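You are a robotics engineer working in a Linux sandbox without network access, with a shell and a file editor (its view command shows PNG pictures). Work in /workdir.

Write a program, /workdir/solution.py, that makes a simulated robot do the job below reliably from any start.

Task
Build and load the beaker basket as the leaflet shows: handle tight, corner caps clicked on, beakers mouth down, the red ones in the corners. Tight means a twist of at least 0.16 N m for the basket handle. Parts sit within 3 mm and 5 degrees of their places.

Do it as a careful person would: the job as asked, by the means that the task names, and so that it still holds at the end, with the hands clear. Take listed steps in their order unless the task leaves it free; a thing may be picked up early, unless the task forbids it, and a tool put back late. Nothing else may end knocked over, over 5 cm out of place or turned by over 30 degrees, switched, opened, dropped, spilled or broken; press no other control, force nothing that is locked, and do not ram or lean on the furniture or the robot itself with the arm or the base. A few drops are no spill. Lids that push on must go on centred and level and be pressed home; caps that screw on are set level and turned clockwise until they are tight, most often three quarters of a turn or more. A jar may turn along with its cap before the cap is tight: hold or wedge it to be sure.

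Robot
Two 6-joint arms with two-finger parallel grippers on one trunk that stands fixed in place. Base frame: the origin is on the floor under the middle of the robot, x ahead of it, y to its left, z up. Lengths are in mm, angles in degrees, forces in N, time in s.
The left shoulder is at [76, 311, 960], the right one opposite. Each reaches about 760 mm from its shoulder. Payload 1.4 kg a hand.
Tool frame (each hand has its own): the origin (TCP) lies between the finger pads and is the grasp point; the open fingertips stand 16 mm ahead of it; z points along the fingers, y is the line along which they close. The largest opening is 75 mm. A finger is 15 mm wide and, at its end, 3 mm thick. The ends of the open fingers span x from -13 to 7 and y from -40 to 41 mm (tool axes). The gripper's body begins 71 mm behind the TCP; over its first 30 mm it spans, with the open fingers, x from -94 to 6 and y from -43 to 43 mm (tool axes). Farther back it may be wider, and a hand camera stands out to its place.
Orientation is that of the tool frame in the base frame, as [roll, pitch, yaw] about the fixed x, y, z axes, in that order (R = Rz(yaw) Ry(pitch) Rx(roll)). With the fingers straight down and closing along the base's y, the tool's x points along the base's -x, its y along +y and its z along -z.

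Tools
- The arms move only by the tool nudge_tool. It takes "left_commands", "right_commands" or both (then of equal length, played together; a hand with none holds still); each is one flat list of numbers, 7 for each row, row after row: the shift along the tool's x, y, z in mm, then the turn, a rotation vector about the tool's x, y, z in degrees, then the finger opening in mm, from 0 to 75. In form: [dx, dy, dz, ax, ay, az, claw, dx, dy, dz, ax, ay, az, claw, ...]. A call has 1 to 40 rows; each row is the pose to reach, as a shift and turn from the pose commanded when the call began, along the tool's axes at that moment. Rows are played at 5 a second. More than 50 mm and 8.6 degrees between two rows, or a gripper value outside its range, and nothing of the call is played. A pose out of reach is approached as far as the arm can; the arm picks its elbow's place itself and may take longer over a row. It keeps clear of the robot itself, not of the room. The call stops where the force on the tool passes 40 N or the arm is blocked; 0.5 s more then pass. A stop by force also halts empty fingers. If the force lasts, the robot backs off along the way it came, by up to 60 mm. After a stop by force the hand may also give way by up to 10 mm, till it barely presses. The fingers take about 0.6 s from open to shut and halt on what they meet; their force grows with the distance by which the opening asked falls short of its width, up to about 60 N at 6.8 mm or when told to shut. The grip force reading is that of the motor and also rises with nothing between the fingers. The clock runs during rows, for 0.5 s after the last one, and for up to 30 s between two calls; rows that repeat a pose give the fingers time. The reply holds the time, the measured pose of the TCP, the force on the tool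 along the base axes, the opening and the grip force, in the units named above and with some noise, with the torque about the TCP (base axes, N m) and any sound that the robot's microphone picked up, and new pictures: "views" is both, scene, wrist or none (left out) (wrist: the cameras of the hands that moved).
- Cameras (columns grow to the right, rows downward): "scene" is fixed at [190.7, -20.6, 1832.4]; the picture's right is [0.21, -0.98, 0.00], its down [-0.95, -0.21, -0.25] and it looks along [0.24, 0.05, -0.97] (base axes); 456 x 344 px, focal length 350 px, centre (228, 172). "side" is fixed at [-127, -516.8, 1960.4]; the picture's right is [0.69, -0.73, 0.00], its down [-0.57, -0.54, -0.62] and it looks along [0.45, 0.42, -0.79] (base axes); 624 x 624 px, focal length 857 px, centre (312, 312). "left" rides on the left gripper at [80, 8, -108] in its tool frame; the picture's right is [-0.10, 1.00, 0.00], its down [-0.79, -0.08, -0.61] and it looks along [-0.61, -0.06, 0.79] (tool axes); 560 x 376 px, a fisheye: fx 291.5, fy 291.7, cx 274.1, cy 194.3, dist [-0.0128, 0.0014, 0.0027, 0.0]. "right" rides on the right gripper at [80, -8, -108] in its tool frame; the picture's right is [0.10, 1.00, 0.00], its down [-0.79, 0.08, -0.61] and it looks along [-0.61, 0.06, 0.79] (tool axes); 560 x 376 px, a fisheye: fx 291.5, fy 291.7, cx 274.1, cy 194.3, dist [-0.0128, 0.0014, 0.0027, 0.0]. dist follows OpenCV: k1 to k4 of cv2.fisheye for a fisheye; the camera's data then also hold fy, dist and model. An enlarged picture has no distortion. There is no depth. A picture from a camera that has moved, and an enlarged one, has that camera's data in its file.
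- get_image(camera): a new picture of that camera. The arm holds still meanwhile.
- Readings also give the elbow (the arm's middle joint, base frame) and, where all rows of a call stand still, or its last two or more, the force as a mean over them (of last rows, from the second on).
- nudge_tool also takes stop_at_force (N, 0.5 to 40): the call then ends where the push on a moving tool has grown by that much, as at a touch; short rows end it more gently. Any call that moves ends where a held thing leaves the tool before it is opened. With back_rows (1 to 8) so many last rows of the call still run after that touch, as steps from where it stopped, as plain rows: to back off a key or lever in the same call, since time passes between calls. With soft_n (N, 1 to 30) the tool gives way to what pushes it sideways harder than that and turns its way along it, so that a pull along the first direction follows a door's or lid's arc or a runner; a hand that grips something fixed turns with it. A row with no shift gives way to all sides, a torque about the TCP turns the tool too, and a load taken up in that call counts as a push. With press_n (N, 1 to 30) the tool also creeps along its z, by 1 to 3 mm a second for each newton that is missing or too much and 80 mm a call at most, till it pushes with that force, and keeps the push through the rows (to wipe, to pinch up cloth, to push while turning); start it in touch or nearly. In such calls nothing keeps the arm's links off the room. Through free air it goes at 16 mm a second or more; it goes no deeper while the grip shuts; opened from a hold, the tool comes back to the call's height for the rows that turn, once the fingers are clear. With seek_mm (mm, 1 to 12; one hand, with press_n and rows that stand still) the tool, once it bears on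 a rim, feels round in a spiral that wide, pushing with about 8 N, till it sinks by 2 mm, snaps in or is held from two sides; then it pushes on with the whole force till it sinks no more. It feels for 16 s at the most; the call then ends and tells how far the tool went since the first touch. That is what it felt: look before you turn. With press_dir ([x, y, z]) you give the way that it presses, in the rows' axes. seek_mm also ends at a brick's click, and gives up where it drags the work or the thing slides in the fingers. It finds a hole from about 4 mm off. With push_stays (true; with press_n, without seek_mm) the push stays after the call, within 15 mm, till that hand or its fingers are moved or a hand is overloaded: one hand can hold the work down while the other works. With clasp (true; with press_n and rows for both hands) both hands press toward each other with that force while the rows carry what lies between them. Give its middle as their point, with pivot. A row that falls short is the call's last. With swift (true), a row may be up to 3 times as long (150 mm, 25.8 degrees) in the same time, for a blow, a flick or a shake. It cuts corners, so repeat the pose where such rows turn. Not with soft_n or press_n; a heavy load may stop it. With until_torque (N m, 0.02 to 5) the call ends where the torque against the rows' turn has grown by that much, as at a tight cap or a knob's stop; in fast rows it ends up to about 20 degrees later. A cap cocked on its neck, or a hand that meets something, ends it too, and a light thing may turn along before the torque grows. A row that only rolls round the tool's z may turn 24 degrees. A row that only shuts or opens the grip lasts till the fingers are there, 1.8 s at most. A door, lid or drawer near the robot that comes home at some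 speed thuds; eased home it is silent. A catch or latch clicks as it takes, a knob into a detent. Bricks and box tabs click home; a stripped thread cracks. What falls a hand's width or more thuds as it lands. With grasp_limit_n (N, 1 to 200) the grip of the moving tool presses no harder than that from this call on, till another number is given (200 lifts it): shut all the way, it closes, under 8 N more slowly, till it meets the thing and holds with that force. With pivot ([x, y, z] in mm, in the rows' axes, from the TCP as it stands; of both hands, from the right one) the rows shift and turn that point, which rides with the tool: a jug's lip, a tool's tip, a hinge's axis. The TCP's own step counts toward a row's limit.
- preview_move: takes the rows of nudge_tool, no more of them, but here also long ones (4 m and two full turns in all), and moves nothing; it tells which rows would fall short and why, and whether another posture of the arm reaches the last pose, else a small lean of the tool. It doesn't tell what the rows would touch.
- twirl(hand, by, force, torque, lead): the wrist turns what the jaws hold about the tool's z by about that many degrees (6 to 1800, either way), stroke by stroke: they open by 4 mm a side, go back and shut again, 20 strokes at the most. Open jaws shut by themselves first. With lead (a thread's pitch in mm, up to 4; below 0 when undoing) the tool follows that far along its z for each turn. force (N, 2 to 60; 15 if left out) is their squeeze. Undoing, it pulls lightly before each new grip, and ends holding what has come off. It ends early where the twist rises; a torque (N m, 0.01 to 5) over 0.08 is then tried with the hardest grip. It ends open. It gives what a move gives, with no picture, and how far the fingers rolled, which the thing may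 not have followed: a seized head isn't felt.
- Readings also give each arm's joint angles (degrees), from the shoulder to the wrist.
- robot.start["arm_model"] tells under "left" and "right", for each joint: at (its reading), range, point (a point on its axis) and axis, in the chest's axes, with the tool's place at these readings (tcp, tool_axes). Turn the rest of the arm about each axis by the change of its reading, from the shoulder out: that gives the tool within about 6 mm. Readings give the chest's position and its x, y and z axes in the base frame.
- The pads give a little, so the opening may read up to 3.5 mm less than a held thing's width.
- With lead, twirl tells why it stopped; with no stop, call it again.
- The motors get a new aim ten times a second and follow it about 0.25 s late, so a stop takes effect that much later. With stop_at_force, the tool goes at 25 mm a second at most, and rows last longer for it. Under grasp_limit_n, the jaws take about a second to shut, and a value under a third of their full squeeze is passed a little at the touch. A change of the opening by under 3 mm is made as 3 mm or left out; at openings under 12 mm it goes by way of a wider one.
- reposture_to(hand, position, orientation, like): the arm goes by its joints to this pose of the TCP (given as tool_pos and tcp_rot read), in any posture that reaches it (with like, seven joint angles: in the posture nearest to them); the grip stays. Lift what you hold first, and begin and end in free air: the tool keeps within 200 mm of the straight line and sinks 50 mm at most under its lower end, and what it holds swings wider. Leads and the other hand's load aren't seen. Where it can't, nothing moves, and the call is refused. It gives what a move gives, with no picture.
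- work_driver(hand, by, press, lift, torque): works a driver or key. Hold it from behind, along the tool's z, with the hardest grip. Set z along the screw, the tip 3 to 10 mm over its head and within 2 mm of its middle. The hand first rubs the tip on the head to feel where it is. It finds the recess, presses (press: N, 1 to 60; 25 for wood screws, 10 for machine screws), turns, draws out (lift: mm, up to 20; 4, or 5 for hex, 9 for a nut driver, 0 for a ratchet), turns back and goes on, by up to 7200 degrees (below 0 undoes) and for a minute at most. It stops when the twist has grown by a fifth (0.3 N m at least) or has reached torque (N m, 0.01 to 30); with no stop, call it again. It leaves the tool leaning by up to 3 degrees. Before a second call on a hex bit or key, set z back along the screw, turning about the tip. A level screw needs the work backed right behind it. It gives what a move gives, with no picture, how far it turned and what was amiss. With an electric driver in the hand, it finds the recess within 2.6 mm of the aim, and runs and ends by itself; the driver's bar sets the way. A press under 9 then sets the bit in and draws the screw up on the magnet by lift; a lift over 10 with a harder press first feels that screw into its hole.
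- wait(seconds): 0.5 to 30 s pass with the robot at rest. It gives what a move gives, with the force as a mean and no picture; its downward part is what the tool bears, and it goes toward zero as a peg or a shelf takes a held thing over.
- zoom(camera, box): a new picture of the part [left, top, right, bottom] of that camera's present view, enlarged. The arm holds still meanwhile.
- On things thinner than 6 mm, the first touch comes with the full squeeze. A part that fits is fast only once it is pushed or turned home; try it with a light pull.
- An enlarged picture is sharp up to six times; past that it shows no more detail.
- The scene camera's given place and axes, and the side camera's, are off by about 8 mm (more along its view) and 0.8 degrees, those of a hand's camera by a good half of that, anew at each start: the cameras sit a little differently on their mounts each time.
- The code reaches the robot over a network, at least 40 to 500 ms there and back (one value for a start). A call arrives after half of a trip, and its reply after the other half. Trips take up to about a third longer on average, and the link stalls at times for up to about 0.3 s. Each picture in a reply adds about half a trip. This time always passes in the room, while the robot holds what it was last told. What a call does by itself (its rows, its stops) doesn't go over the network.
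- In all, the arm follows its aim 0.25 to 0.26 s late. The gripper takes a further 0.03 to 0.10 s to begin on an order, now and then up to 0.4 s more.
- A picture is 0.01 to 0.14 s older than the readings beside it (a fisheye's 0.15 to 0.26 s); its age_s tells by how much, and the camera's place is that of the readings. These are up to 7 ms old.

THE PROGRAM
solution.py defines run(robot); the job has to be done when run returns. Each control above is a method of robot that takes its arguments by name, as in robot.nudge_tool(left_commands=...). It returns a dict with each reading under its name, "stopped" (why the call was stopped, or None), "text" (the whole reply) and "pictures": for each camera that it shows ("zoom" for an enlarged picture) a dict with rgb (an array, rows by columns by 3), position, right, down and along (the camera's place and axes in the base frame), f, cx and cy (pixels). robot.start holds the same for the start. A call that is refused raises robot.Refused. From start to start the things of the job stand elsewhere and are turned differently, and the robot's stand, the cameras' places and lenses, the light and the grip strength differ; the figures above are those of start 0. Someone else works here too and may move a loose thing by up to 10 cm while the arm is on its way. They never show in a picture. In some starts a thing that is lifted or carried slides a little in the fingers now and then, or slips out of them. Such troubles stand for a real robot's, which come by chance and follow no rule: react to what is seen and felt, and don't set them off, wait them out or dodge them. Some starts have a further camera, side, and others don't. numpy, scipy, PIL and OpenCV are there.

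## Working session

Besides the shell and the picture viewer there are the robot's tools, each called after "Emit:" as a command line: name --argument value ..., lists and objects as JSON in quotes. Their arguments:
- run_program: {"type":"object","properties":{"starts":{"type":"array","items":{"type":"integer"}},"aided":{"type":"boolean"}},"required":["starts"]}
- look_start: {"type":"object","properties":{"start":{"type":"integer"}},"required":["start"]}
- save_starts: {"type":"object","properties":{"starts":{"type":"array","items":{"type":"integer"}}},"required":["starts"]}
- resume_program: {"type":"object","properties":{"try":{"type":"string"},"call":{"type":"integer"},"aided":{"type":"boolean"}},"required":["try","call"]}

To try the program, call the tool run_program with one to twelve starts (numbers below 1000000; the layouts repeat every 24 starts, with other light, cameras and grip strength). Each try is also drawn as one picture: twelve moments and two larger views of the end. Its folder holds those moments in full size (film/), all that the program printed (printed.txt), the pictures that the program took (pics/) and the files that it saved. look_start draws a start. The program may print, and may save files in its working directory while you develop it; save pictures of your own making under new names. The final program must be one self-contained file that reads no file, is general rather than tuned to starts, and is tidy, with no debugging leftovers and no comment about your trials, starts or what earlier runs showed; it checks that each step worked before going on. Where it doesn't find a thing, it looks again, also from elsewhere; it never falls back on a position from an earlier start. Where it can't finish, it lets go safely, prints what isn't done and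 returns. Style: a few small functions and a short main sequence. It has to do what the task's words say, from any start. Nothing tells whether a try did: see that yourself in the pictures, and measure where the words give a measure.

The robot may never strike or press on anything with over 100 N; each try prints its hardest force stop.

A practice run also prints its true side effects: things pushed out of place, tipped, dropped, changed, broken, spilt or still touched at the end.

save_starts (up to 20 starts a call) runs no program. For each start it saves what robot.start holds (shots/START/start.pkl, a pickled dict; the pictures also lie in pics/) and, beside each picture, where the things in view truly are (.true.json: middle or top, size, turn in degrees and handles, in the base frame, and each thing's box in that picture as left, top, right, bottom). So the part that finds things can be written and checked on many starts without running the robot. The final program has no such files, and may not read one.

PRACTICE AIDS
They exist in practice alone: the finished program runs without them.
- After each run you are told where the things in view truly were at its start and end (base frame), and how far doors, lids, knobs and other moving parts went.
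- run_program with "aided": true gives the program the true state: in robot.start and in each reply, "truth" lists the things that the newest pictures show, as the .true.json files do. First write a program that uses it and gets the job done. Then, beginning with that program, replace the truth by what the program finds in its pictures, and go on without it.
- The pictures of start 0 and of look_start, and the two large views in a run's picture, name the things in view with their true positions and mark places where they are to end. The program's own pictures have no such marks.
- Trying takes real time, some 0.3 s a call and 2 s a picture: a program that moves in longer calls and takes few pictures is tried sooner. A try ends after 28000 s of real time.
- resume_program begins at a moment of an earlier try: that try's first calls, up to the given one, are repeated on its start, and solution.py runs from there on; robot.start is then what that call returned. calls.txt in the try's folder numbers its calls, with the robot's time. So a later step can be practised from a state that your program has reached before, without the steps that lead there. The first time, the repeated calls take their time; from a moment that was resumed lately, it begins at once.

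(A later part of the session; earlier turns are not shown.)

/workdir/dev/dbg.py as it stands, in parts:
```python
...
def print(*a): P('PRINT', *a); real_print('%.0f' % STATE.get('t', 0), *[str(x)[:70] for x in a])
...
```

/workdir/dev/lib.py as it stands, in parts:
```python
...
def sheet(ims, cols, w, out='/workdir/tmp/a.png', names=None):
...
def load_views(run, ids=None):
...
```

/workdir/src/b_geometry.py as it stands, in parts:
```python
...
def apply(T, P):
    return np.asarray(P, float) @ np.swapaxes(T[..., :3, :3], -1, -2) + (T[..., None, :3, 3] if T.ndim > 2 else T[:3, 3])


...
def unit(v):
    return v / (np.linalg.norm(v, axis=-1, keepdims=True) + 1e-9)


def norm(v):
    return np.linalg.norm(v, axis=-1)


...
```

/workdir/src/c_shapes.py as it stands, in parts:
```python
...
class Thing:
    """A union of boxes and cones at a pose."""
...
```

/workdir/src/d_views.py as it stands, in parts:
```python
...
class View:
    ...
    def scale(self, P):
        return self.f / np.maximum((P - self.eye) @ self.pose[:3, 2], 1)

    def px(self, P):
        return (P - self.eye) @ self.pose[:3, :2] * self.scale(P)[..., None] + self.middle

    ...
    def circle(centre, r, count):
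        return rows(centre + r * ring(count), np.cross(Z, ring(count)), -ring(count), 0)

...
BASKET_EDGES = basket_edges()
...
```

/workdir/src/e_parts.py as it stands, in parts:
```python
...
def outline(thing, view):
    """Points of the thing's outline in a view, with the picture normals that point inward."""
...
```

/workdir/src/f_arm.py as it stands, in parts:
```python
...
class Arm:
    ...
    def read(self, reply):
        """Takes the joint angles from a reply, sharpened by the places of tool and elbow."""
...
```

```bash
cd /workdir && cat src/i_skills.py src/j_main.py
```

```text
# ---------------------------------------------------------------- taking and placing

CLEAR = 125
SQUEEZE = {'yellow': 40, 'teal': 40, 'red': 18, 'blue': 18, 'green': 50, 'black': 45}


def nearest(poses, T):
    return poses[np.argmin([norm(rotvec(one[:3, :3] @ T[:3, :3].T)) for one in poses])]


def take(cell, move):
    """Looks at the thing from close by and grips it."""
    arm, thing = move.arm, move.thing
    cell.park(but=arm)
    arm.claw = move.opening
    up = rising(move.start)
    arm.travel(arm.solve(shifted(move.start @ move.grip, 45 * up)), cell.things())
    before = thing.centre
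    share, _ = refit(thing, cell.close_views(arm, thing), cell.things(thing), (7, 4, 2, 2), resting_spread(thing, 5))
    if share < .4 or norm(thing.centre - before) > 8:
        raise Trouble(f'the {NAMES[thing.kind]} is not where it was')
    move.start = nearest(stances(thing), move.start)
    grip = move.start @ move.grip
    point = apply(grip, PAD)
    arm.align(shifted(grip, 24 * up), point + 24 * up, 1.2)
    arm.line(grip, .5)
    arm.align(grip, point, 1.5)
    arm.grip(0, SQUEEZE[thing.kind])
    if not WIDTHS[thing.kind] - 5 < arm.width < WIDTHS[thing.kind] + 4:
        raise Trouble(f'the grip on the {NAMES[thing.kind]} failed')
    arm.held = centred(inv(arm.tool) @ move.start, thing), thing
    cell.loose.remove(thing)


def centred(in_hand, thing):
    """The pose in the hand once the fingers have squared the thing up between them."""
    centre = apply(in_hand, Z * thing.height / 2)
    if thing.round:
        R = rot(-np.degrees(np.arcsin(in_hand[1, 2])) * unit(np.cross(in_hand[:3, 2], Y)))
    else:
        R = rot(np.degrees(np.cross(in_hand[:3, 1], Y)) * np.sign(in_hand[1, 1]))
    T = pose(R, PAD - R @ PAD) @ in_hand
    return shifted(T, -Y * apply(T, Z * thing.height / 2)[1])


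def measure_held(cell, arm):
    """Finds the held thing in the pictures, as it may have slid; gives its pose in the hand."""
    in_hand, thing = arm.held
    thing.pose = arm.tool @ in_hand
    views = cell.close_views(arm, thing)
    axes, trials = np.kron(np.eye(2), arm.tool[:3, :3]), []
    for slide, reaches in ((2.5, (4, 2.5, 2, 1.5)), (10, (14, 8, 4, 2, 1.5))):
        thing.pose = arm.tool @ in_hand
        spread = axes @ np.diag(1 / np.square([slide, 1.5, slide, 1, 1.5 * slide, 1])) @ axes.T
        trials.append((refit(thing, views, cell.things(), reaches, spread)[0] - slide / 200, thing.pose))
    share, thing.pose = max(trials, key=lambda trial: trial[0])
    if share < .3:
        raise Trouble(f'the {NAMES[thing.kind]} is not seen in the hand')
    arm.held = inv(arm.tool) @ thing.pose, thing
    return arm.held[0]


def holding(move, rise=0., turn_by=np.eye(4)):
    """The tool pose that puts the held thing so high over its place; a round thing keeps its turn."""
    (in_hand, thing), end = move.arm.held, move.end
    if thing.round and abs(end[2, 2]) > .9:
        D = (move.arm.tool @ in_hand)[:3, :3].T @ end[:3, :3]
        end = end @ pose(turn(2, np.degrees(np.arctan2(D[0, 1] - D[1, 0], D[0, 0] + D[1, 1]))))
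    return shifted(end @ turn_by, rise * Z) @ inv(in_hand)


def height(move):
    """How far the held thing's foot is over its place."""
    return (move.arm.tool @ move.arm.held[0] - move.end)[2, 3]


def hover(cell, move, rise, within, turn_by=np.eye(4)):
    """Holds the thing so high over its place, by the pictures."""
    arm = move.arm
    for _ in range(3):
        aimed = shifted(move.end @ turn_by, rise * Z)[:3, 3]
        arm.align(holding(move, rise, turn_by), aimed, within, 0 if move.thing.round else 1.5)
        measure_held(cell, arm)
        if norm((arm.tool @ arm.held[0] - move.end @ turn_by)[:2, 3]) < 2 * within:
            return


def circling(force, turns=2):
    """Side forces that go round and grow."""
    return np.vstack([np.tile(ring(8), (turns, 1)) * np.linspace(.3, 1, 8 * turns)[:, None] * force, np.zeros((2, 3))])


def carry(cell, move, rise):
    arm = move.arm
    arm.travel(arm.solve(shifted(move.end, rise * Z) @ inv(arm.held[0])), cell.things())
    measure_held(cell, arm)


def release(cell, arm):
    """Opens the fingers, draws back and looks where the thing has come to rest."""
    in_hand, thing = arm.held
    thing.pose = arm.tool @ in_hand
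    arm.held = None
    cell.loose.append(thing)
    arm.grip(WIDTHS[thing.kind] + 10)
    arm.line(shifted(arm.tool, 45 * Z), .6)
    if refit(thing, cell.close_views(arm, thing), cell.things(thing), (6, 3, 2, 1.5), resting_spread(thing, 4))[0] < .4:
        raise Trouble(f'the {NAMES[thing.kind]} is not where it was let go')


def set_divider(cell, move):
    """Dips one end into its slot, slides it up to the wall, levels the divider and presses it down."""
    arm, depth = move.arm, RIM - FLOOR
    carry(cell, move, depth + 24)
    first = max((1, -1), key=lambda side: arm.solve(holding(move, depth, pose(turn(1, 6 * side))))[2])
    for side in (first, first, -first, first, -first):
        dipped = pose(turn(1, 6 * side), (-1.5 * side, 0, 0))
        hover(cell, move, depth + 16, .8, dipped)
        against = pose(p=(5 * side, 0, 0))
        arm.line([holding(move, depth, dipped), holding(move, depth, against @ dipped), holding(move, depth - 14, against)], .25)
        measure_held(cell, arm)
        if move.thing.points()[::2, 2].max() < RIM - 3:
            arm.line(holding(move, 0), .4)
            arm.push(-8 * Z, PAD)
            measure_held(cell, arm)
            if height(move) < 4:
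                return
        arm.line(holding(move, depth + 16), .4)
    raise Trouble('the divider does not go into its slots')


def set_beaker(cell, move):
    arm = move.arm
    carry(cell, move, LIFT + 4)
    hover(cell, move, LIFT, 1.5)
    arm.line(holding(move, 7), .5)
    hover(cell, move, 7, .8)
    arm.line(holding(move, -1.5), .3)


def press_home(arm):
    """Presses harder and harder till a snap is heard."""
    arm.sounds = ''
    for force in (10, 17, 24, 31):
        try:
            arm.push(-force * Z, PAD)
        except Trouble:
            break
        if 'snap' in arm.sounds:
            break
    return 'snap' in arm.sounds


def set_cap(cell, move):
    arm = move.arm
    carry(cell, move, 30)
    for _ in range(4):
        hover(cell, move, PEG - RIM + 5, .6)
        arm.line(holding(move, 4), .3)
        arm.push(-2 * Z, PAD, circling(1.5))
        measure_held(cell, arm)
        if height(move) < 6 and press_home(arm):
            return
        arm.line(holding(move, PEG - RIM + 8), .4)
    raise Trouble('the cap does not click on')


def set_handle(cell, move):
    arm = move.arm
    carry(cell, move, LIFT + 4)
    hover(cell, move, LIFT - 4, 1.5)
    for _ in range(5):
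        hover(cell, move, STUD - BOSS + 6, .8)
        arm.line(holding(move, 2), .3)
        if height(move) > 7:
            arm.push(-2 * Z, arm.held[0][:3, 3], circling(1))
        measure_held(cell, arm)
        if height(move) < 7:
            return
        arm.line(holding(move, STUD - BOSS + 8), .4)
    raise Trouble('the handle does not go onto its stud')


def set_down(cell, move):
    carry(cell, move, LIFT)
    move.arm.line(holding(move, 8), .5)
    move.arm.line(holding(move, -1), .3)


# ---------------------------------------------------------------- screwing the handle on

KNOB, ON_KNOB, TIGHT = 95, np.array([-2, 0, 5.]), .25


def on_knob(handle, yaw, tilt):
    R = aim(yaw, tilt)
    return pose(R, apply(handle.pose, KNOB * Z) - R @ ON_KNOB)


def best_stroke(cell, handle):
    """The arm, tilt and yaws that give a long clockwise turn of the knob with the hand nearly upright."""
    strokes, yaws = [], np.arange(126, -127, -7)
    for arm in cell.arms:
        for tilt in range(5, 56, 5):
            q = arm.solve(on_knob(handle, yaws, tilt))
            good = (reachable(q) > 8) & (q[:, 2] > 58) & (arm.clearance(q, 55, cell.things(handle)) > 10)
            for part in np.split(yaws, np.flatnonzero(np.diff(good)) + 1):
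                if good[yaws == part[0]]:
                    spare = max(len(part) - 20, 0) // 2
                    strokes.append((min(len(part), 20) - tilt / 5, arm, tilt, part[spare:len(part) - spare]))
    if not strokes:
        raise Trouble('the handle is out of reach')
    return max(strokes, key=lambda stroke: stroke[0])[1:]


def stroke(arm, poses, twists):
    """Turns the knob in small steps, bearing down so that the basket stays put; tells whether it has come tight."""
    rise = 0
    for T in poses:
        sunk = np.clip((apply(arm.tool, ON_KNOB) - apply(T, ON_KNOB))[2], -4, 4)
        q = arm.solve(shifted(T, sunk * Z))
        arm.send([q + arm.drag(q - arm.q) + arm.lead(q, -(8 + 20 * rise) * Z)] * 2)
        twists.append(arm.reply[arm.side + '_ft_torque'][2])
        before, rise = rise, max(twists[-1] - np.median(twists), 0)
        if rise > TIGHT and before > TIGHT / 2:
            return True
    return False


def tighten(cell, handle):
    """Turns the knob clockwise, stroke by stroke, till the twist has risen well over what counts as tight."""
    arm, tilt, yaws = best_stroke(cell, handle)
    cell.park(but=arm)
    arm.claw, twists = 55, [.05] * 4
    arm.travel(arm.solve(shifted(on_knob(handle, yaws[0], tilt), 40 * Z)), cell.things())
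    for _ in range(2500 // np.ptp(yaws)):
        if refit(handle, cell.close_views(arm, handle), cell.things(handle), (5, 3, 2), [3, 3, 2, 3, 3, 1])[0] < .3:
            cell.built.remove(handle)
            raise Trouble('the handle has left its stud')
        arm.align(on_knob(handle, yaws[0], tilt), apply(handle.pose, KNOB * Z), 1.)
        arm.grip(0, SQUEEZE['black'])
        cell.tight = stroke(arm, on_knob(handle, yaws[1:], tilt), twists)
        arm.send([arm.q])
        arm.grip(55)
        if cell.tight:
            return arm.rise(CLEAR + 30)
        arm.line(on_knob(handle, yaws[::-1], tilt))
    raise Trouble('the handle does not come tight')


# ---------------------------------------------------------------- the job

SETTERS = {'yellow': set_divider, 'teal': set_divider, 'black': set_handle, 'green': set_cap, 'red': set_beaker, 'blue': set_beaker}


def fill(cell, place):
    """Brings a part to its place, or to a spot on the table from which that is easier."""
    move = cell.plan(place)
    arm, thing = move.arm, move.thing
    take(cell, move)
    for attempt in range(4):
        if attempt == 3:
            move.reverse()
        try:
            if attempt:
                arm.rise(CLEAR)
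            else:
                arm.line(shifted(arm.tool, LIFT * rising(move.start)), .6)
            (SETTERS[place.kind] if move.place is place else set_down)(cell, move)
            break
        except Trouble as trouble:
            if not arm.holds() or attempt == 3:
                raise
            print('Trying again:', trouble)
    release(cell, arm)
    if move.place is place and sits(thing, place):
        cell.loose.remove(thing)
        cell.built.append(thing)


def let_go(cell):
    """Sets down whatever is still held, opens the hands and takes them clear."""
    for arm in cell.arms:
        if arm.holds():
            with suppress(Trouble):
                arm.line(shifted(arm.tool, (8 - arm.tool[2, 3]) * Z), .3, stop_at_force=8)
        arm.held = None
        with suppress(Trouble):
            if arm.claw == 0:
                arm.grip(min(arm.width + 12, 75))
            arm.rise(CLEAR)
    cell.park()


def build(cell):
    """Works through the leaflet; after a setback it clears its hands and looks over the table anew."""
    tries, lost = Counter(), True
    while cell.undone():
        place = cell.undone()[0]
        tries[place] += 1
        if tries[place] > 8:
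            raise Trouble(f'a {NAMES[place.kind]} could not be put in place')
        try:
            if lost:
                let_go(cell)
                cell.survey()
                lost = False
            if cell.part_at(place):
                tighten(cell, cell.part_at(place))
            else:
                fill(cell, place)
            if not cell.undone():
                cell.inspect()
        except Trouble as trouble:
            print('Setback:', trouble)
            lost = True


def run(robot):
    cell = Cell(robot)
    try:
        cell.register_cameras()
        for arm in cell.arms:
            cell.calibrate(arm)
        build(cell)
    except (Trouble, robot.Refused) as trouble:
        print('Giving up:', trouble)
    with suppress(Trouble, robot.Refused):
        let_go(cell)
    left = [NAMES[place.kind] for place in cell.undone()]
    print('Not done: ' + ', '.join(left) if left else 'The basket is built and loaded.')
```

```bash
cd /workdir && cat dev/dbg.py dev/mk.sh dev/x1.py dev/x4.py dev/x5.py dev/ed.py dev/undef.py; cat tmp/v.py; cat dev/lib.py
```

```text
# ================================================================ development hooks
import pickle, time, traceback
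np.set_printoptions(precision=2, suppress=True, linewidth=220)
OUT = open('out.txt', 'w'); LOG = []; VIEWS = []; STATE = {}
real_print = print
def P(*a): real_print('%6.1f' % STATE.get('t', 0), *a, file=OUT, flush=True)
def keep(view, tag):
    d = dict(tag=tag, pose=view.pose, told=view.told, f=view.f, middle=view.middle, blur=view.blur, t=STATE.get('t', 0), png=cv2.imencode('.png', view.rgb)[1], screens=[(s.kind, s.pose, s.pieces) for s in view.screens])
    with open('views.pkl', 'ab') as f: pickle.dump(d, f)
    STATE['nv'] = STATE.get('nv', -1) + 1; return STATE['nv']
def wrap(owner, name):
    def deco(f):
        old = getattr(owner, name) if owner else globals()[name]
        new = lambda *a, **k: f(old, *a, **k)
        setattr(owner, name, new) if owner else globals().__setitem__(name, new)
    return deco
@wrap(Arm, 'read')
def _(old, s, r):
    old(s, r); STATE['t'] = r.get('clock', 0)
    if r.get('stopped'): P('STOP', s.side, r['stopped'], r[s.side + '_ft_force'], r[s.side + '_ft_torque'], s.width)
    for line in r.get('text', '').splitlines():
        if not line.startswith(('left', 'right', 'clock', 'chest', 'stopped', 'heard')) and s.q is not None and r is not s.robot.start: P('TEXT', line[:200])
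    if 'heard' in r: P('KEY heard', repr(r['heard']))
@wrap(Arm, 'send')
def _(old, s, c, **k):
    q0 = s.q
    try: old(s, c, **k)
    finally: LOG.append(dict(what='send', side=s.side, t=STATE['t'], c=np.array(c), q0=q0, q=s.q, w=s.width, claw=s.claw, fr=s.friction.copy(), F=np.r_[s.reply[s.side + '_ft_force'], s.reply[s.side + '_ft_torque']]))
@wrap(Arm, 'learn')
def _(old, s, view, known):
    e = offset(view.pose, s.camera(s.q, s.slack, s.model), s.tool[:3, 3]); old(s, view, known)
    LOG.append(dict(what='learn', side=s.side, q=s.q, slack=s.slack, C=view.pose, known=known, base=s.base, mount=s.mount, model=s.model.copy())); P('learn', s.side, len(s.sightings), e)
job = run
def print(*a): P('PRINT', *a); real_print('%.0f' % STATE.get('t', 0), *[str(x)[:70] for x in a])
@wrap(None, 'stroke')
def _(old, arm, poses, twists):
    n = len(twists); m = len(LOG)
    try: return old(arm, poses, twists)
    finally:
        P('  STROKE', (100 * np.array(twists[n:])).round().astype(int), 'Fz', np.array([e['F'][2] for e in LOG[m:]]).round().astype(int))
        if 'truth' in arm.robot.start: P('  TRUE', [(t['centre'], t['yaw'], t['tilt']) for t in truth('handle') + truth('divider')[:1]])
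@wrap(None, 'best_stroke')
def _(old, *a):
    r = old(*a); P('STROKES', r[0].side, r[1], r[2][[0, -1]]); return r
@wrap(None, 'locate_basket')
def _(old, *a):
    r = old(*a); STATE.setdefault('shares', []).append(r[1]); return r
@wrap(None, 'sits')
def _(old, thing, place):
    r = old(thing, place); P('  SITS' if r else '  OFF', thing.kind, thing.centre - place.centre, 'tilt %.1f' % np.degrees(np.arccos(min(1, thing.pose[2, 2])))); return r
def run(robot):
    STATE['robot'] = robot = Counted(robot)
    try: main(robot)
    except BaseException: P(traceback.format_exc()); real_print(traceback.format_exc()[-300:])
    finally:
        pickle.dump(LOG, open('log.pkl', 'wb')); P('cpu', time.process_time())
def truth(kind=None):
    r = STATE['robot'].get_image(camera='scene'); t = r.get('truth') or []; t = t['things'] if isinstance(t, dict) else t
    return [x for x in t if kind is None or kind in x['name']]
@wrap(None, 'refit')
def _(old, thing, views, others, reaches, spread):
    T = thing.pose; r = old(thing, views, others, reaches, spread)
    if not STATE.get('seeking'):
        if STATE.get('lastviews') is not views: STATE['lastviews'] = views; STATE['ids'] = [keep(v, 'close') for v in views]
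        P('  refit', thing.kind, STATE['ids'], '%.2f %d' % r, 'at', thing.centre, 'moved', offset(thing.pose, T, thing.centre))
        LOG.append(dict(what='refit', t=STATE['t'], kind=thing.kind, ids=STATE['ids'], T0=T, T=thing.pose, others=[(o.kind, o.pose, o.pieces) for o in others], reaches=reaches, spread=spread, share=r[0]))
    return r
@wrap(Cell, 'seek')
def _(old, s, views, fallen):
    ids = [keep(v, 'survey') for v in views] if not fallen else ''
    STATE['seeking'] = 1; old(s, views, fallen); STATE['seeking'] = 0; P('seek', fallen, ids, [(t.kind[:3], *t.centre.round().astype(int).tolist()) for t in s.loose])
    LOG.append(dict(what='seek', ids=ids, built=[(o.kind, o.pose) for o in s.built], loose=[(o.kind, o.pose) for o in s.loose]))
@wrap(Cell, 'plan')
def _(old, s, place):
    m = old(s, place); P('PLAN', place.kind, m.place.pose[:3, 3], 'RELAY' * (m.place is not place), m.arm.side, 'from', m.thing.centre, 'tilt %.0f cost %.1f' % (np.degrees(np.arctan2(m.grip[0, 2], -m.grip[2, 2])), m.cost), 'at', apply(m.grip, PAD), 'rooms', np.array(m.rooms), 'open', m.opening, 'q', m.arm.solve(m.start @ m.grip).round(), m.arm.solve(m.end @ m.grip).round()); return m
@wrap(Arm, 'align')
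def _(old, s, goal, point, within, yaw=0.):
    n = len(LOG); e0 = offset(goal, s.tool, apply(s.tool @ inv(goal), point)); old(s, goal, point, within, yaw)
    P('  align', len(LOG) - n, 'calls', e0[:3], '->', offset(goal, s.tool, apply(s.tool @ inv(goal), point)))
def where(s): return (s.tool @ s.held[0])[:3, 3] if s.held else apply(s.tool, PAD)
@wrap(Arm, 'line')
def _(old, s, goal, *a, **k):
    old(s, goal, *a, **k); P('  line', where(s), 'err', offset(s.tool, np.reshape(goal, (-1, 4, 4))[-1], where(s)))
@wrap(Arm, 'push')
def _(old, s, force, *a, **k):
    w = where(s); old(s, force, *a, **k); P('  push', force, w, '->', where(s), 'F', LOG[-2]['F'][:3], s.sounds)
@wrap(Arm, 'grip')
def _(old, s, *a, **k):
    old(s, *a, **k); P('  grip', a, s.width, s.reply[s.side + '_grip_force'])
class Counted:
    def __init__(s, r): s.r, s.start, s.Refused = r, r.start, r.Refused
    def __getattr__(s, name):
        def call(**k):
            STATE['calls'] = STATE.get('calls', 0) + 1; r = getattr(s.r, name)(**k); STATE['text'] = r.get('text'); return r
        return call
def tdump(t): return dict(t.__dict__)
def tload(d): t = Thing.__new__(Thing); t.__dict__.update(d); return t
LISTS = ('loose', 'built', 'places')
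def checkpoint(c, step=None):
    n = STATE['calls']; P('CHECKPOINT', n, step)
    pickle.dump(dict(start={k: v for k, v in c.robot.start.items()} if 'ck' not in STATE else STATE['ck'], arms=[{k: v for k, v in a.__dict__.items() if k not in ('robot', 'held', 'reply', 'lens')} | dict(reply={k: v for k, v in a.reply.items() if k != 'pictures'}, lens={k: v for k, v in a.lens.items() if k != 'rgb'}) for a in c.arms], held=[a.held and (a.held[0], tdump(a.held[1])) for a in c.arms], step=step,
        rest={k: v for k, v in c.__dict__.items() if k not in ('robot', 'arms', 'basket') + LISTS}, lists={k: list(map(tdump, getattr(c, k))) for k in LISTS}, basket=tdump(c.basket)), open(f'ck{n}.pkl', 'wb'))
    STATE.setdefault('ck', f'ck{n}.pkl')
def restore(robot, run, n):
    d = pickle.load(open(f'/workdir/runs/{run}/ck{n}.pkl', 'rb')); c = Cell.__new__(Cell); robot.start = d['start'] if isinstance(d['start'], dict) else pickle.load(open(f'/workdir/runs/{run}/' + d['start'], 'rb'))['start']; STATE['calls'] = n; STATE['step'] = d['step']
    c.robot, c.arms, c.basket = robot, [], tload(d['basket']); c.__dict__.update(d['rest']); c.__dict__.update({k: list(map(tload, v)) for k, v in d['lists'].items()})
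    for a, h in zip(d['arms'], d['held']):
        A = Arm.__new__(Arm); A.__dict__.update(a); A.robot = robot; A.held = h and (h[0], tload(h[1])); c.arms.append(A)
    return c
@wrap(Cell, 'follow_basket')
def _(old, s):
    T = s.basket.pose; STATE['shares'] = []; r = old(s); sh = STATE['shares']
    if s.basket.pose is not T or len(sh) > 1: P('  BASKET', offset(s.basket.pose, np.eye(4), np.zeros(3))[[0, 1, 5]], 'share %.2f %.2f' % (sh[0], max(sh)), len(sh))
    return r
@wrap(None, 'fill')
def _(old, c, place):
    checkpoint(c, c.places.index(place)); old(c, place)
@wrap(None, 'tighten')
def _(old, c, h):
    checkpoint(c, 'tighten'); old(c, h)
def true_near(c, thing):
    t = truth()
    if not t: return
    if 'B' not in STATE: STATE['B'] = np.r_[np.round((inv(c.arms[0].stand(c.arms[0].model))[:2, 3] + c.arms[0].foot[:2] - (45, 40)) / 50) * 50 + (45, 40), 742]
    x = min(t, key=lambda x: norm(x['centre'] - STATE['B'] - thing.centre)); P('  TRUE', x['name'], x['centre'] - STATE['B'], 'yaw', x['yaw'], 'tilt', x['tilt'])
@wrap(None, 'release')
def _(old, c, arm):
    thing = arm.held[1]
    try: old(c, arm)
    finally:
        if 'truth' in c.robot.start: true_near(c, thing)
#!/bin/bash
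cd /workdir; cat src/[a-z]_*.py > solution.py; if [ -n "$1" ]; then cat dev/dbg.py >> solution.py; for f in "$@"; do cat dev/$f.py >> solution.py; done; fi; python3 -m py_compile solution.py; wc -l solution.py
def main(robot): job(robot)
def tell(arm, tag):
    R = arm.tool[:3, :3]; P(tag, 'yaw %.1f' % np.degrees(np.arctan2(-R[0, 1], R[1, 1])), 'pad', apply(arm.tool, PAD), 'F', np.array(arm.reply[arm.side + '_ft_force']), np.array(arm.reply[arm.side + '_ft_torque']), arm.width, arm.sounds)
@wrap(Arm, 'grip')
def _(old, s, opening, *a):
    if opening == 55: tell(s, 'stroke'); P([(t['centre'], t['yaw'], t['tilt']) for t in truth('handle') + truth('divider')[:1]])
    old(s, opening, *a)
@wrap(None, 'best_stroke')
def _(old, *a):
    r = old(*a); P('STROKE', r[0].side, r[1], r[2][[0, -1]]); return r
def twist(arm, q, point):
    J = arm.jacobian(arm.q, point); A = np.c_[np.degrees(J[:3].T), J[3:].T * 1000]
    tau = STIFFNESS * (q - arm.q); s = STIFFNESS * np.array([.12, .6, .6, .35, .25, .25]); p = np.array([4, 4, 4, .25, .25, 2])
    return np.linalg.solve(A.T / s ** 2 @ A + np.diag(p ** -2.), A.T @ (tau / s ** 2))
def main(robot):
    c = restore(robot, '017_start3', 238); handle = c.built[-1]
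    arm, tilt, yaws = best_stroke(c, handle); c.park(but=arm); arm.claw = 55
    arm.travel(arm.solve(shifted(on_knob(handle, yaws[0], tilt), 40 * Z)), c.things()); press = 0; last = 0; n = 0
    for stroke in range(12):
        refit(handle, c.close_views(arm, handle), c.things(handle), (5, 3, 2), [3, 3, 2, 3, 3, 1])
        arm.align(on_knob(handle, yaws[0], tilt), apply(handle.pose, KNOB * Z), 1.); arm.grip(0, 45); checkpoint(c)
        for y in yaws[2::2]:
            g = arm.solve(on_knob(handle, y, tilt)); d = arm.drag(g - arm.q) + arm.lead(g, -press * Z)
            arm.send(np.linspace(arm.q, g, 5)[[1, 2, 3, 4, 4]] + d)
            h, b = truth('handle')[0], truth('divider')[0]; R = arm.tool[:3, :3]
            P('yaw', y, '%.1f' % np.degrees(np.arctan2(-R[0, 1], R[1, 1])), 'T', np.array(arm.reply['right_ft_torque']), 'Fz', arm.reply['right_ft_force'][2], 'est', twist(arm, g, apply(handle.pose, KNOB * Z)), 'true', h['centre'], h['yaw'], b['centre'], b['yaw'], 'press', press, arm.sounds)
            if abs(b['yaw'] - last) > 4:
                last = b['yaw']; press += 5
                if press > 16: return
        arm.send([arm.q]); arm.grip(55); arm.line(on_knob(handle, yaws[::-1], tilt))
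def sub(p, *pairs):
    p = '/workdir/' + (p if '/' in p else 'src/' + p); s = open(p).read()
    for a, b in pairs:
        assert a in s, (p, a)
        s = s.replace(a, b)
    open(p, 'w').write(s)
def cut(p, a, b, new):
    p = '/workdir/' + (p if '/' in p else 'src/' + p); s = open(p).read(); i = s.index(a); j = s.index(b, i) if b else len(s)
    open(p, 'w').write(s[:i] + new + s[j:])
import ast, builtins, sys, symtable
src=open('/workdir/solution.py').read(); top=symtable.symtable(src,'s','exec'); G={s.get_name() for s in top.get_symbols() if s.is_assigned() or s.is_imported() or s.is_namespace()}; used=set()
def walk(t):
    for s in t.get_symbols():
        if s.is_global() and s.is_referenced():
            used.add(s.get_name())
            if s.get_name() not in G and not hasattr(builtins,s.get_name()): print('undefined',s.get_name(),'in',t.get_name())
    for c in t.get_children(): walk(c)
walk(top); print('unused:', sorted(G-used-{'run','_'}))
exec(open('/workdir/dev/lib.py').read())
# usage: v.py run cols w id id ...   (draws the first refit that used each view)
run, cols, w = sys.argv[1], int(sys.argv[2]), int(sys.argv[3]); ids = list(map(int, sys.argv[4:]))
V = load_views(run, ids); L = pickle.load(open(f'/workdir/runs/{run}/log.pkl', 'rb')); ims = []
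for i in ids:
    R = [e for e in L if e['what'] == 'refit' and i in e['ids']]
    things = [Thing(R[0]['kind'], R[0]['T'])] if R else []
    ims.append(show(V[i], things, max(1, round(w / max(V[i].size)))))
sheet(ims, cols, w, names=ids)
import glob, pickle, time, sys, os, json
for _f in sorted(glob.glob('/workdir/src/[a-z]_*.py')): exec(compile(open(_f).read(), _f, 'exec'))
np.set_printoptions(precision=2, suppress=True, linewidth=220)
def draw(v, P, col=(0, 0, 255), im=None, k=2, r=9):
    im = cv2.resize(v.rgb[..., ::-1], None, fx=k, fy=k, interpolation=cv2.INTER_CUBIC) if im is None else im
    for u in (v.px(P) + .5) * k - .5:
        if np.abs(u).max() < 5000: cv2.circle(im, tuple(np.round(u * 8).astype(int)), r, col, -1, cv2.LINE_AA, 3)
    return im
def sheet(ims, cols, w, out='/workdir/tmp/a.png', names=None):
    T = []
    for i, im in enumerate(ims):
        s = w / max(im.shape[:2]); t = cv2.resize(im, None, fx=s, fy=s, interpolation=cv2.INTER_AREA)
        if names: cv2.putText(t, str(names[i]), (3, 14), 0, .5, (0, 255, 255), 1)
        T.append(t)
    rows = []
    for i in range(0, len(T), cols):
        h = max(t.shape[0] for t in T[i:i + cols]); r = np.zeros((h, w * cols, 3), 'u1')
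        for j, t in enumerate(T[i:i + cols]): r[:t.shape[0], j * w:j * w + t.shape[1]] = t[:, :w]
        rows.append(r)
    cv2.imwrite(out, np.vstack(rows))
def load_views(run, ids=None):
    out = []
    with open(f'/workdir/runs/{run}/views.pkl', 'rb') as f:
        while True:
            try: d = pickle.load(f)
            except EOFError: return out
            if ids is not None and len(out) not in ids:
                out.append(None)
                if len(out) > max(ids): return out
                continue
            v = View(dict(rgb=cv2.imdecode(d['png'], 1), f=d['f'], cx=d['middle'][0] + .5, cy=d['middle'][1] + .5, position=d['told'][:3, 3], right=d['told'][:3, 0], down=d['told'][:3, 1], along=d['told'][:3, 2]))
            v.pose, v.tag, v.t, v.blur = d['pose'], d['tag'], d['t'], d.get('blur', .8); v.screens = [Thing(*s) for s in d['screens']]; out.append(v)
def show(v, things, k=1):
    im = cv2.resize(v.rgb[..., ::-1], None, fx=k, fy=k, interpolation=cv2.INTER_CUBIC)
    for t in things:
        P, _ = outline(t, v)
        if len(P): draw(v, P[v.shows(P, [o for o in things if o is not t])], (255, 0, 255), im, k, 5)
    return im
def truth_of(start):
    out = {}
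    for f in glob.glob(f'/workdir/shots/{start % 24}/pics/*.true.json'):
        for t in json.load(open(f))['things']: out[tuple(t['centre'])] = t
    return list(out.values())
def basket_of(start):
    c = min((t['centre'] for t in truth_of(start) if t['name'] == 'divider'), key=lambda c: c[1])
    return np.array([round((c[0] - 60) / 50) * 50 - 5, round((c[1] + 220) / 50) * 50 + 40, 742.])
def fake_arms(start):
    st = pickle.load(open('/workdir/shots/0/start.pkl', 'rb')); Arm.reset = lambda s, q: None; out = []
    for side in ('right', 'left'):
        A = Arm(type('R', (), dict(start=st)), side); A.base = pose(p=A.foot - basket_of(start)); out.append(A)
    return out
def true_things(start, flip=0):
    B = basket_of(start); out = []; n = 0
    for t in sorted(truth_of(start), key=lambda t: -t['centre'][1]):
        c = np.array(t['centre']) - B
        if t['name'] == 'divider': kind = 'yellow' if n < 2 else 'teal'; n += 1; R = turn(2, t['yaw']) @ turn(0, -t['tilt'] if t['tilt'] < 90 else 0)
        elif 'beaker' in t['name']: kind, R = 'red', np.eye(3)
        elif 'cap' in t['name']: kind, R = 'green', np.eye(3)
        else: kind, R = 'black', turn(2, t['yaw'] + 90 + 180 * flip) @ turn(1, 88 if t['tilt'] > 85 else 82)
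        th = Thing(kind); th.pose = pose(R, c - R @ th.centre); out.append(th)
    return out
```

```bash
cd /workdir && ls runs | tail -8; for s in 0 1 2 5; do tail -1 runs/020_start$s/out.txt; grep -n "CHECKPOINT" runs/020_start$s/out.txt | head -12 | tr '\n' ';'; echo; done; grep -v "learn\|stops so far" runs/020_start0/out.txt | awk '/PLAN green/{n++} n==1' | head -70 | cut -c1-200
```

```text
017_start0
017_start1
017_start3
018_start3
020_start0
020_start1
020_start2
020_start5
3092.8 cpu 140.397348168
20: 114.5 CHECKPOINT 52 0;52: 166.9 CHECKPOINT 90 1;85: 209.0 CHECKPOINT 131 2;124: 266.1 CHECKPOINT 184 3;156: 314.8 CHECKPOINT 225 4;188: 367.1 CHECKPOINT 262 tighten;264: 670.5 CHECKPOINT 519 5;547: 993.1 CHECKPOINT 769 5;840:1287.0 CHECKPOINT 1004 5;1159:1614.0 CHECKPOINT 1267 5;1485:1975.4 CHECKPOINT 1531 5;1818:2323.0 CHECKPOINT 1801 5;
5779.9 cpu 205.632362929
20: 122.9 CHECKPOINT 52 0;57: 197.7 CHECKPOINT 99 1;89: 240.9 CHECKPOINT 135 2;121: 291.4 CHECKPOINT 173 3;153: 343.4 CHECKPOINT 210 4;181: 394.1 CHECKPOINT 247 tighten;256: 744.9 CHECKPOINT 499 5;537:1083.5 CHECKPOINT 739 5;809:1392.2 CHECKPOINT 965 5;922:1517.1 CHECKPOINT 1057 6;938:1568.3 CHECKPOINT 1078 6;1420:2098.2 CHECKPOINT 1439 6;
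1089.5 cpu 69.09198055
20: 115.2 CHECKPOINT 52 0;52: 172.4 CHECKPOINT 93 1;85: 208.9 CHECKPOINT 131 2;116: 252.5 CHECKPOINT 171 3;148: 293.1 CHECKPOINT 208 4;177: 342.9 CHECKPOINT 253 tighten;264: 632.2 CHECKPOINT 509 5;294: 677.2 CHECKPOINT 546 6;320: 732.7 CHECKPOINT 585 7;355: 780.8 CHECKPOINT 627 8;386: 823.9 CHECKPOINT 667 9;419: 858.4 CHECKPOINT 702 9;
2990.4 cpu 167.032795033
20: 126.2 CHECKPOINT 52 0;53: 189.4 CHECKPOINT 92 1;89: 236.9 CHECKPOINT 134 2;121: 292.1 CHECKPOINT 177 3;157: 345.4 CHECKPOINT 220 4;188: 399.0 CHECKPOINT 261 tighten;264: 723.4 CHECKPOINT 510 5;272: 760.5 CHECKPOINT 530 5;303: 810.8 CHECKPOINT 565 6;585:1162.7 CHECKPOINT 813 6;614:1202.3 CHECKPOINT 841 6;787:1399.5 CHECKPOINT 979 7;
 670.5 PLAN green [  99.14 -100.48   50.  ]  right from [-140.49  -11.73    9.85] tilt 40 cost 5.0 at [ 0.   0.  12.5] rooms [13.02  7.02] open 40.0 q [ 48.  34. 124. -19.  88.  -3.] [ 29.  56.  65.  
 686.0   BASKET [ 0.58  1.16 -1.24] share 0.76 0.76 1
 686.0   refit green [129, 130, 131] 0.82 60 at [-138.13   -9.1     8.16] moved [ 2.35  2.63 -1.69 -0.04 -0.01  0.06]
 688.8   line [-141.79  -12.33   31.21] err [-3.69 -3.27 -3.87 -0.64  0.68  0.08]
 690.3   align 2 calls [  3.84   2.38 -21.99] -> [-0.26  0.39  0.33 -0.08  0.34  0.11]
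 692.1   line [-142.12  -12.94   11.2 ] err [-3.98 -3.85  0.14 -0.71  0.66  0.08]
 698.5   align 4 calls [ 3.99  3.84 -0.04] -> [ 1.35 -0.22 -0.36 -0.4  -0.   -0.26]
 700.2   grip (0, 50) 18.6 45.7
 702.8   line [-138.65   -8.8    60.78] err [ 0.16 -0.27  0.12  0.06 -0.02 -0.08]
 708.2   refit green [132, 133, 134] 0.45 34 at [ 95.19 -99.55  89.56] moved [ 0.69  0.19  1.35  0.04  0.28 -0.  ]
 708.2   refit green [132, 133, 134] 0.46 38 at [ 98.21 -99.97  88.36] moved [ 3.71 -0.24  0.06  0.25  1.4   0.01]
 710.6   line [  99.63 -101.64   66.84] err [ 1.23 -0.66  1.84 -0.29  0.16  0.02]
 715.3   align 4 calls [  3.38  -1.38 -15.06] -> [-0.77  0.01 -2.34  0.34  0.02  0.37]
 715.3   refit green [135, 136, 137] 0.46 43 at [  99.4  -100.53   76.71] moved [ 0.24  0.39 -0.13  0.09  0.15 -0.  ]
 715.3   refit green [135, 136, 137] 0.53 40 at [ 102.98 -101.84   74.12] moved [ 3.22 -0.81 -3.43  2.08 11.05 -0.06]
 719.1   line [  97.25 -101.14   60.23] err [-1.19 -0.19 -4.75 -0.2   0.56  0.23]
 725.4   align 5 calls [-2.76  0.58  0.2 ] -> [-0.11 -0.17  1.25 -0.29 -0.31 -0.33]
 725.4   refit green [138, 139, 140] 0.60 36 at [  98.69 -100.87   73.26] moved [ 0.13 -0.01  0.01  0.04  0.27  0.  ]
 725.4   refit green [138, 139, 140] 0.62 37 at [  99.26 -100.89   73.21] moved [ 0.7  -0.04 -0.04  0.03  0.22  0.  ]
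 727.8   line [  98.12 -101.29   56.18] err [-0.27 -0.31  2.19 -0.23 -0.06  0.27]
 733.1   push [-0. -0. -2.] [  98.12 -101.29   56.18] -> [ 97.29 -99.84  55.63] F [0.2 0.5 2.5] 
 733.1   refit green [141, 142, 143] 0.54 36 at [ 97.25 -99.85  65.07] moved [-0.05 -0.03 -0.06 -0.08 -0.4   0.  ]
 733.1   refit green [141, 142, 143] 0.54 48 at [ 99.16 -99.64  64.94] moved [ 1.86  0.18 -0.13 -0.32 -1.82  0.01]
 737.0   push [ -0.  -0. -10.] [ 97.31 -99.88  55.57] -> [  97.82 -100.47   55.16] F [-2.7 -0.6 11.1] 
 740.0 STOP right stopped in row 9 (right hand): the arm was blocked; the commanded pose is now the measured one [-1.0, -0.9, 2.8] [-0.01, -0.02, 0.01] 18.6
 742.6   line [  98.52 -100.63   64.44] err [ 0.11  0.35 -3.56  0.14  0.14 -0.02]
 742.6   align 0 calls [-0.12 -0.34  0.56] -> [-0.12 -0.34  0.56 -0.14 -0.14 -0.  ]
 742.6   refit green [144, 145, 146] 0.60 37 at [  98.7  -100.62   73.97] moved [0.16 0.04 0.03 0.05 0.31 0.  ]
 742.6   refit green [144, 145, 146] 0.61 47 at [ 100.95 -100.4    73.8 ] moved [ 2.41  0.25 -0.12 -0.08 -0.4   0.01]
 744.9   line [  98.71 -100.3    56.42] err [ 0.31  0.67  2.42  0.08 -0.13  0.1 ]
 750.3   push [-0. -0. -2.] [  98.71 -100.3    56.42] -> [ 98.11 -99.74  55.69] F [-1.5 -1.3  3.9] 
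 750.3   refit green [147, 148, 149] 0.56 37 at [ 98.08 -99.71  65.15] moved [-0.02  0.03 -0.05 -0.07 -0.4  -0.  ]
 750.3   refit green [147, 148, 149] 0.55 46 at [100.26 -99.7   65.  ] moved [ 2.17  0.04 -0.12 -0.34 -1.93  0.  ]
 754.2   push [ -0.  -0. -10.] [ 98.16 -99.73  55.65] -> [  98.81 -100.43   55.31] F [-2.1 -0.5 11.2] 
 757.1 STOP right stopped in row 9 (right hand): the arm was blocked; the commanded pose is now the measured one [-0.7, -0.1, 2.5] [-0.01, 0.02, 0.0] 18.6
 759.8   line [  97.43 -102.26   63.12] err [-0.98 -1.29 -4.88  0.01  0.2   0.01]
 767.7   align 5 calls [0.97 1.29 1.88] -> [-0.57 -0.59  1.35 -0.48  0.04 -0.4 ]
 767.7   refit green [150, 151, 152] 0.59 35 at [  99.15 -100.37   73.19] moved [0.19 0.09 0.04 0.05 0.3  0.  ]
 767.7   refit green [150, 151, 152] 0.56 47 at [ 101.02 -100.26   73.06] moved [ 2.06  0.2  -0.08 -0.06 -0.32  0.01]
 770.0   line [  98.68 -100.76   55.65] err [ 0.28  0.22  1.65 -0.04 -0.15 -0.01]
 775.4   push [-0. -0. -2.] [  98.68 -100.76   55.65] -> [  98.71 -100.99   55.23] F [-0.8 -0.5  3.6] 
 775.4   refit green [153, 154, 155] 0.53 36 at [  98.69 -101.02   64.62] moved [ 0.02 -0.05 -0.11 -0.07 -0.39 -0.  ]
 775.4   refit green [153, 154, 155] 0.56 48 at [ 101.13 -100.89   64.45] moved [ 2.47  0.09 -0.2  -0.38 -2.07  0.01]
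 779.3   push [ -0.  -0. -10.] [  98.79 -101.05   55.12] -> [  99.31 -100.25   55.  ] F [-3.1 -2.  12.3] 
 782.2 STOP right stopped in row 9 (right hand): the arm was blocked; the commanded pose is now the measured one [-1.1, -1.1, 3.2] [-0.02, -0.01, 0.0] 18.6
 785.0   line [  98.37 -101.43   63.45] err [-0.05 -0.47 -4.55 -0.06  0.27 -0.08]
 785.0   align 0 calls [0.03 0.46 1.55] -> [ 0.03  0.46  1.55  0.06 -0.27 -0.  ]
 785.0   refit green [156, 157, 158] 0.64 43 at [  98.66 -100.83   73.05] moved [ 0.25  0.59  0.09  0.05  0.29 -0.  ]
 785.0   refit green [156, 157, 158] 0.60 47 at [ 100.13 -101.11   72.92] moved [ 1.71  0.31 -0.03 -0.03 -0.15  0.01]
 787.3   line [ 99.27 -99.39  55.47] err [ 0.87  1.58  1.48  0.03 -0.18  0.09]
 792.7   push [-0. -0. -2.] [ 99.27 -99.39  55.47] -> [  99.4  -100.1    55.28] F [-0.5 -0.2  3.4] 
 792.7   refit green [159, 160, 161] 0.56 43 at [  99.42 -100.11   64.74] moved [ 0.05 -0.   -0.04 -0.04 -0.18 -0.  ]
 792.7   refit green [159, 160, 161] 0.53 47 at [ 101.34 -100.49   64.59] moved [ 1.98 -0.39 -0.14 -0.29 -1.46 -0.  ]
 796.6   push [ -0.  -0. -10.] [  99.48 -100.11   55.24] -> [ 100.71 -100.94   55.08] F [-0.2  0.4 10.9] 
 799.5 STOP right stopped in row 9 (right hand): the arm was blocked; the commanded pose is now the measured one [-0.3, -1.2, 2.2] [-0.01, 0.0, 0.0] 18.6
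 802.2   line [  97.64 -101.84   62.82] err [-0.79 -0.87 -5.18  0.06  0.36  0.03]
 802.2 PRINT Trying again: the cap does not click on
 804.2   line [  96.62 -102.87  103.01] err [-1.03 -1.04 -3.87 -0.1   0.14 -0.06]
 805.8   refit green [162, 163, 164] 0.62 43 at [  96.29 -101.76   86.12] moved [ 0.18  0.11 -0.02  0.    0.24 -0.  ]
 805.8   refit green [162, 163, 164] 0.61 47 at [  98.53 -102.21   85.95] moved [ 2.43 -0.34 -0.16 -0.18 -0.64  0.01]
 808.1   line [  98.94 -101.48   65.79] err [ 0.54 -0.5   0.8  -0.16 -0.1   0.18]
 811.3   align 3 calls [  2.24   0.84 -11.62] -> [-0.37 -0.24 -0.47 -0.13  0.09 -0.1 ]
 811.3   refit green [165, 166, 167] 0.66 42 at [  98.85 -100.66   74.99] moved [ 0.1   0.09  0.02 -0.03  0.03 -0.  ]
 811.3   refit green [165, 166, 167] 0.59 48 at [ 100.85 -101.08   74.83] moved [ 2.1  -0.34 -0.1  -0.21 -0.93 -0.  ]
 813.6   line [  98.74 -100.31   55.62] err [ 0.34  0.66  1.63  0.15 -0.2   0.03]
 819.0   push [-0. -0. -2.] [  98.74 -100.31   55.62] -> [  99.6  -101.99   55.26] F [-1.   0.1  3.8] 
 819.0   refit green [168, 169, 170] 0.60 42 at [  99.57 -102.07   64.74] moved [ 0.01 -0.06 -0.02 -0.08 -0.27 -0.  ]
 819.0   refit green [168, 169, 170] 0.57 46 at [ 101.16 -102.4    64.62] moved [ 1.6  -0.39 -0.09 -0.32 -1.53 -0.01]
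 823.0   push [ -0.  -0. -10.] [  99.65 -102.06   55.24] -> [  99.34 -100.55   54.83] F [-0.5 -0.7 10.3] 
 825.9 STOP right stopped in row 9 (right hand): the arm was blocked; the commanded pose is now the measured one [-1.2, 0.8, 3.6] [0.01, 0.0, 0.01] 18.6
```

```bash
cd /workdir && python3 tmp/v.py 020_start0 3 500 129 130 131 138 139 140 144 145 146
```

```text
(no output)
```

View /workdir/tmp/a.png

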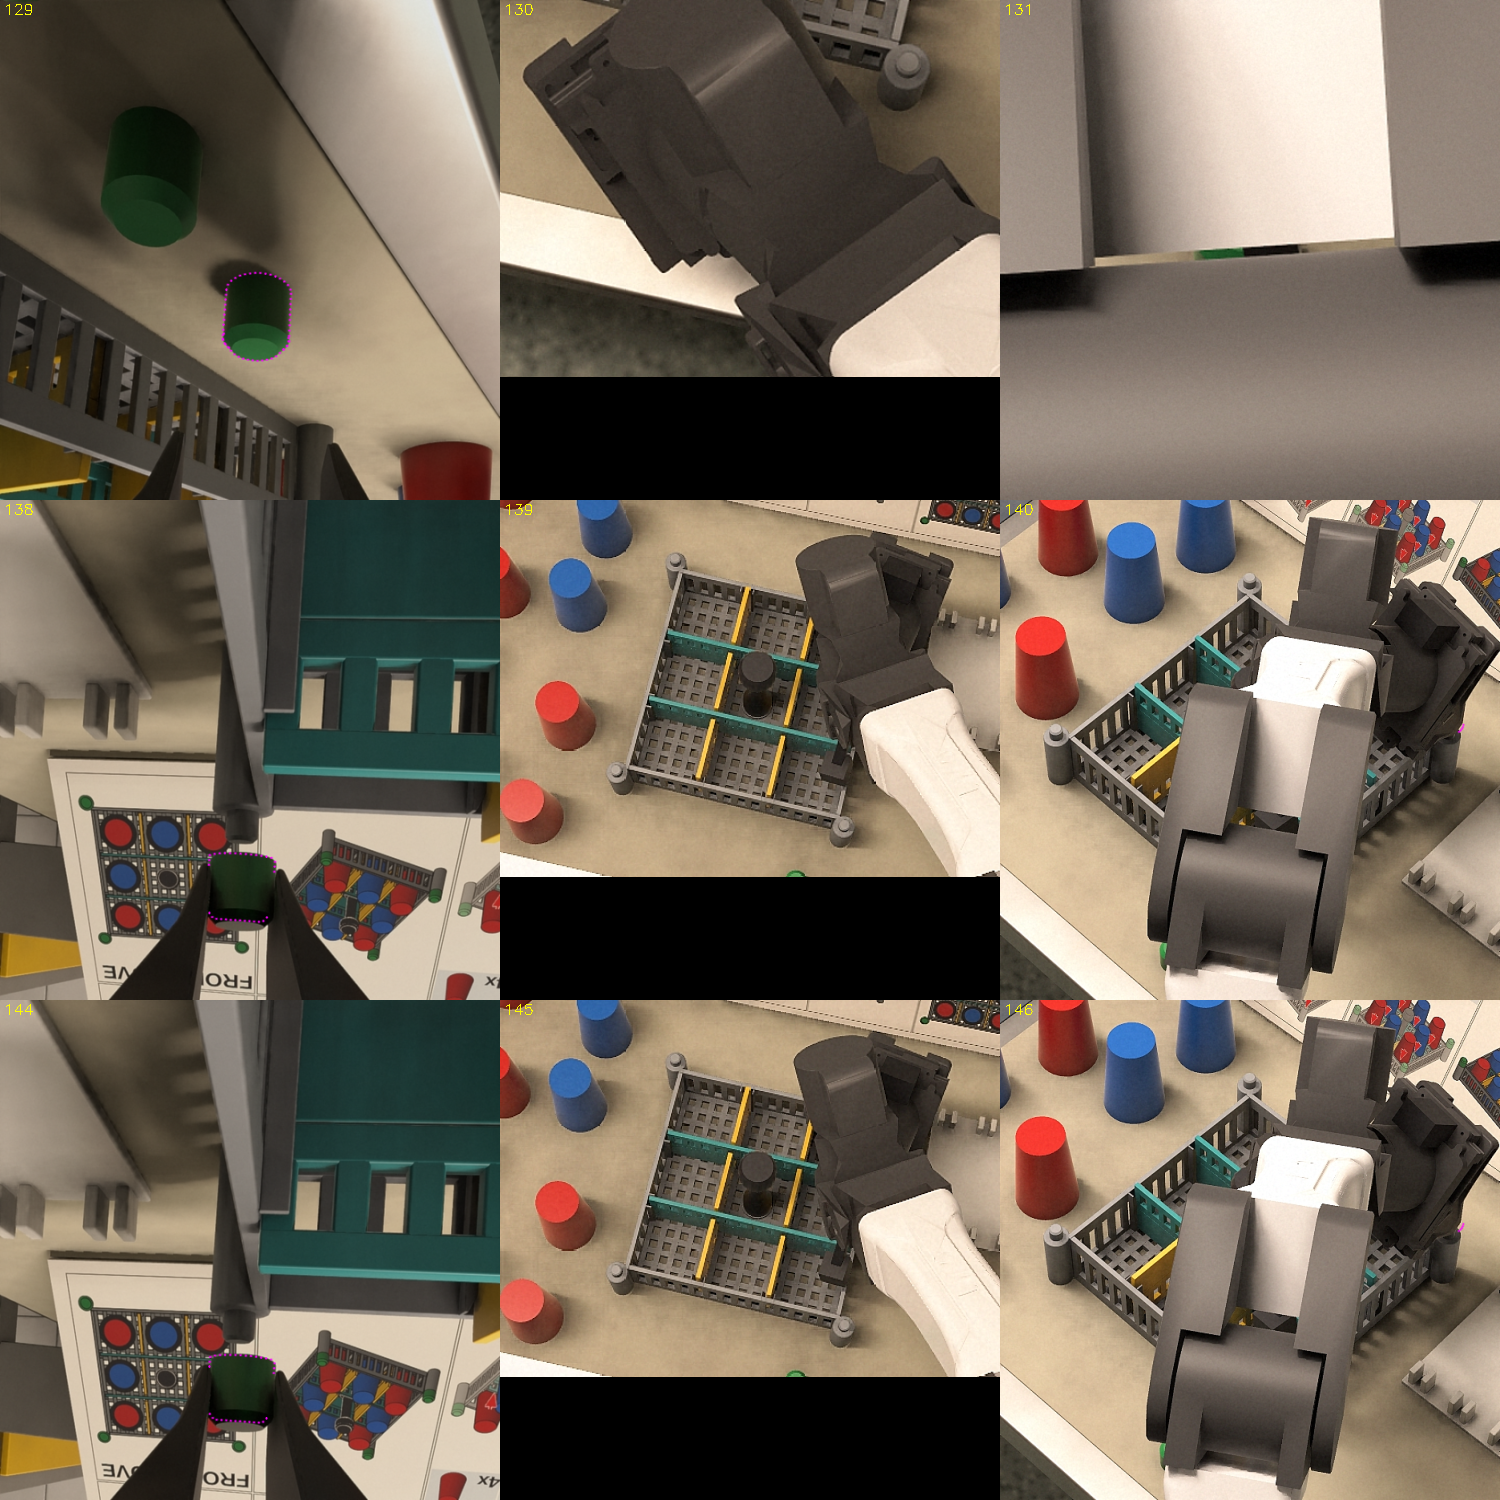

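```bash
cd /workdir && cat > tmp/c1.py <<'EOF'
exec(open('/workdir/dev/lib.py').read())
run = sys.argv[1]; ids = list(map(int, sys.argv[2:]))
V = load_views(run, ids); L = pickle.load(open(f'/workdir/runs/{run}/log.pkl', 'rb')); ims = []
for i in ids:
    R = [e for e in L if e['what'] == 'refit' and i in e['ids']][0]; v = V[i]
    th = Thing(R['kind'], R['T']); c = v.px(th.centre); k = 4; h = int(32 * v.scale(th.centre))
    M = np.array([[k, 0, -k * (c[0] - h)], [0, k, -k * (c[1] - h)]], float)
    im = cv2.warpAffine(((v.rgb[..., ::-1] / 255.) ** .5 * 255).astype('u1'), M, (2 * h * k, 2 * h * k), flags=cv2.INTER_CUBIC)
    B = [Thing(*o) for o in R['others'] if o[0] == 'basket'][0]
    for P, col in ((outline(th, v)[0], (255, 0, 255)), (apply(B.pose, BASKET_EDGES[:, :3]), (0, 255, 255))):
        if col[0] == 0: P = P[norm(P - th.centre) < 30]
        for u in v.px(P): cv2.circle(im, tuple(((u - c + h) * k).round().astype(int)), 2, col, -1)
    print(i, v.f, v.scale(th.centre), unit(th.centre - v.eye), norm(th.centre - v.eye))
    ims.append(im[::-1, ::-1])
sheet(ims, 3, 520, names=ids)
EOF
python3 tmp/c1.py 020_start0 138 141 147 153 159 168
```

```text
138 586.6 3.673023495089911 [ 0.99 -0.11 -0.07] 159.97396462677708
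141 637.8 3.994753023058439 [ 0.99 -0.1  -0.07] 159.93177038778467
147 634.8 3.972766341116834 [ 0.99 -0.11 -0.06] 160.06173932743948
153 638.8 3.9927450894730767 [ 0.99 -0.11 -0.07] 160.26797669702916
159 642.1 4.007804390399613 [ 0.99 -0.11 -0.07] 160.4940946651373
168 642.7 4.004785160475581 [ 0.99 -0.11 -0.06] 160.7678200689897
```

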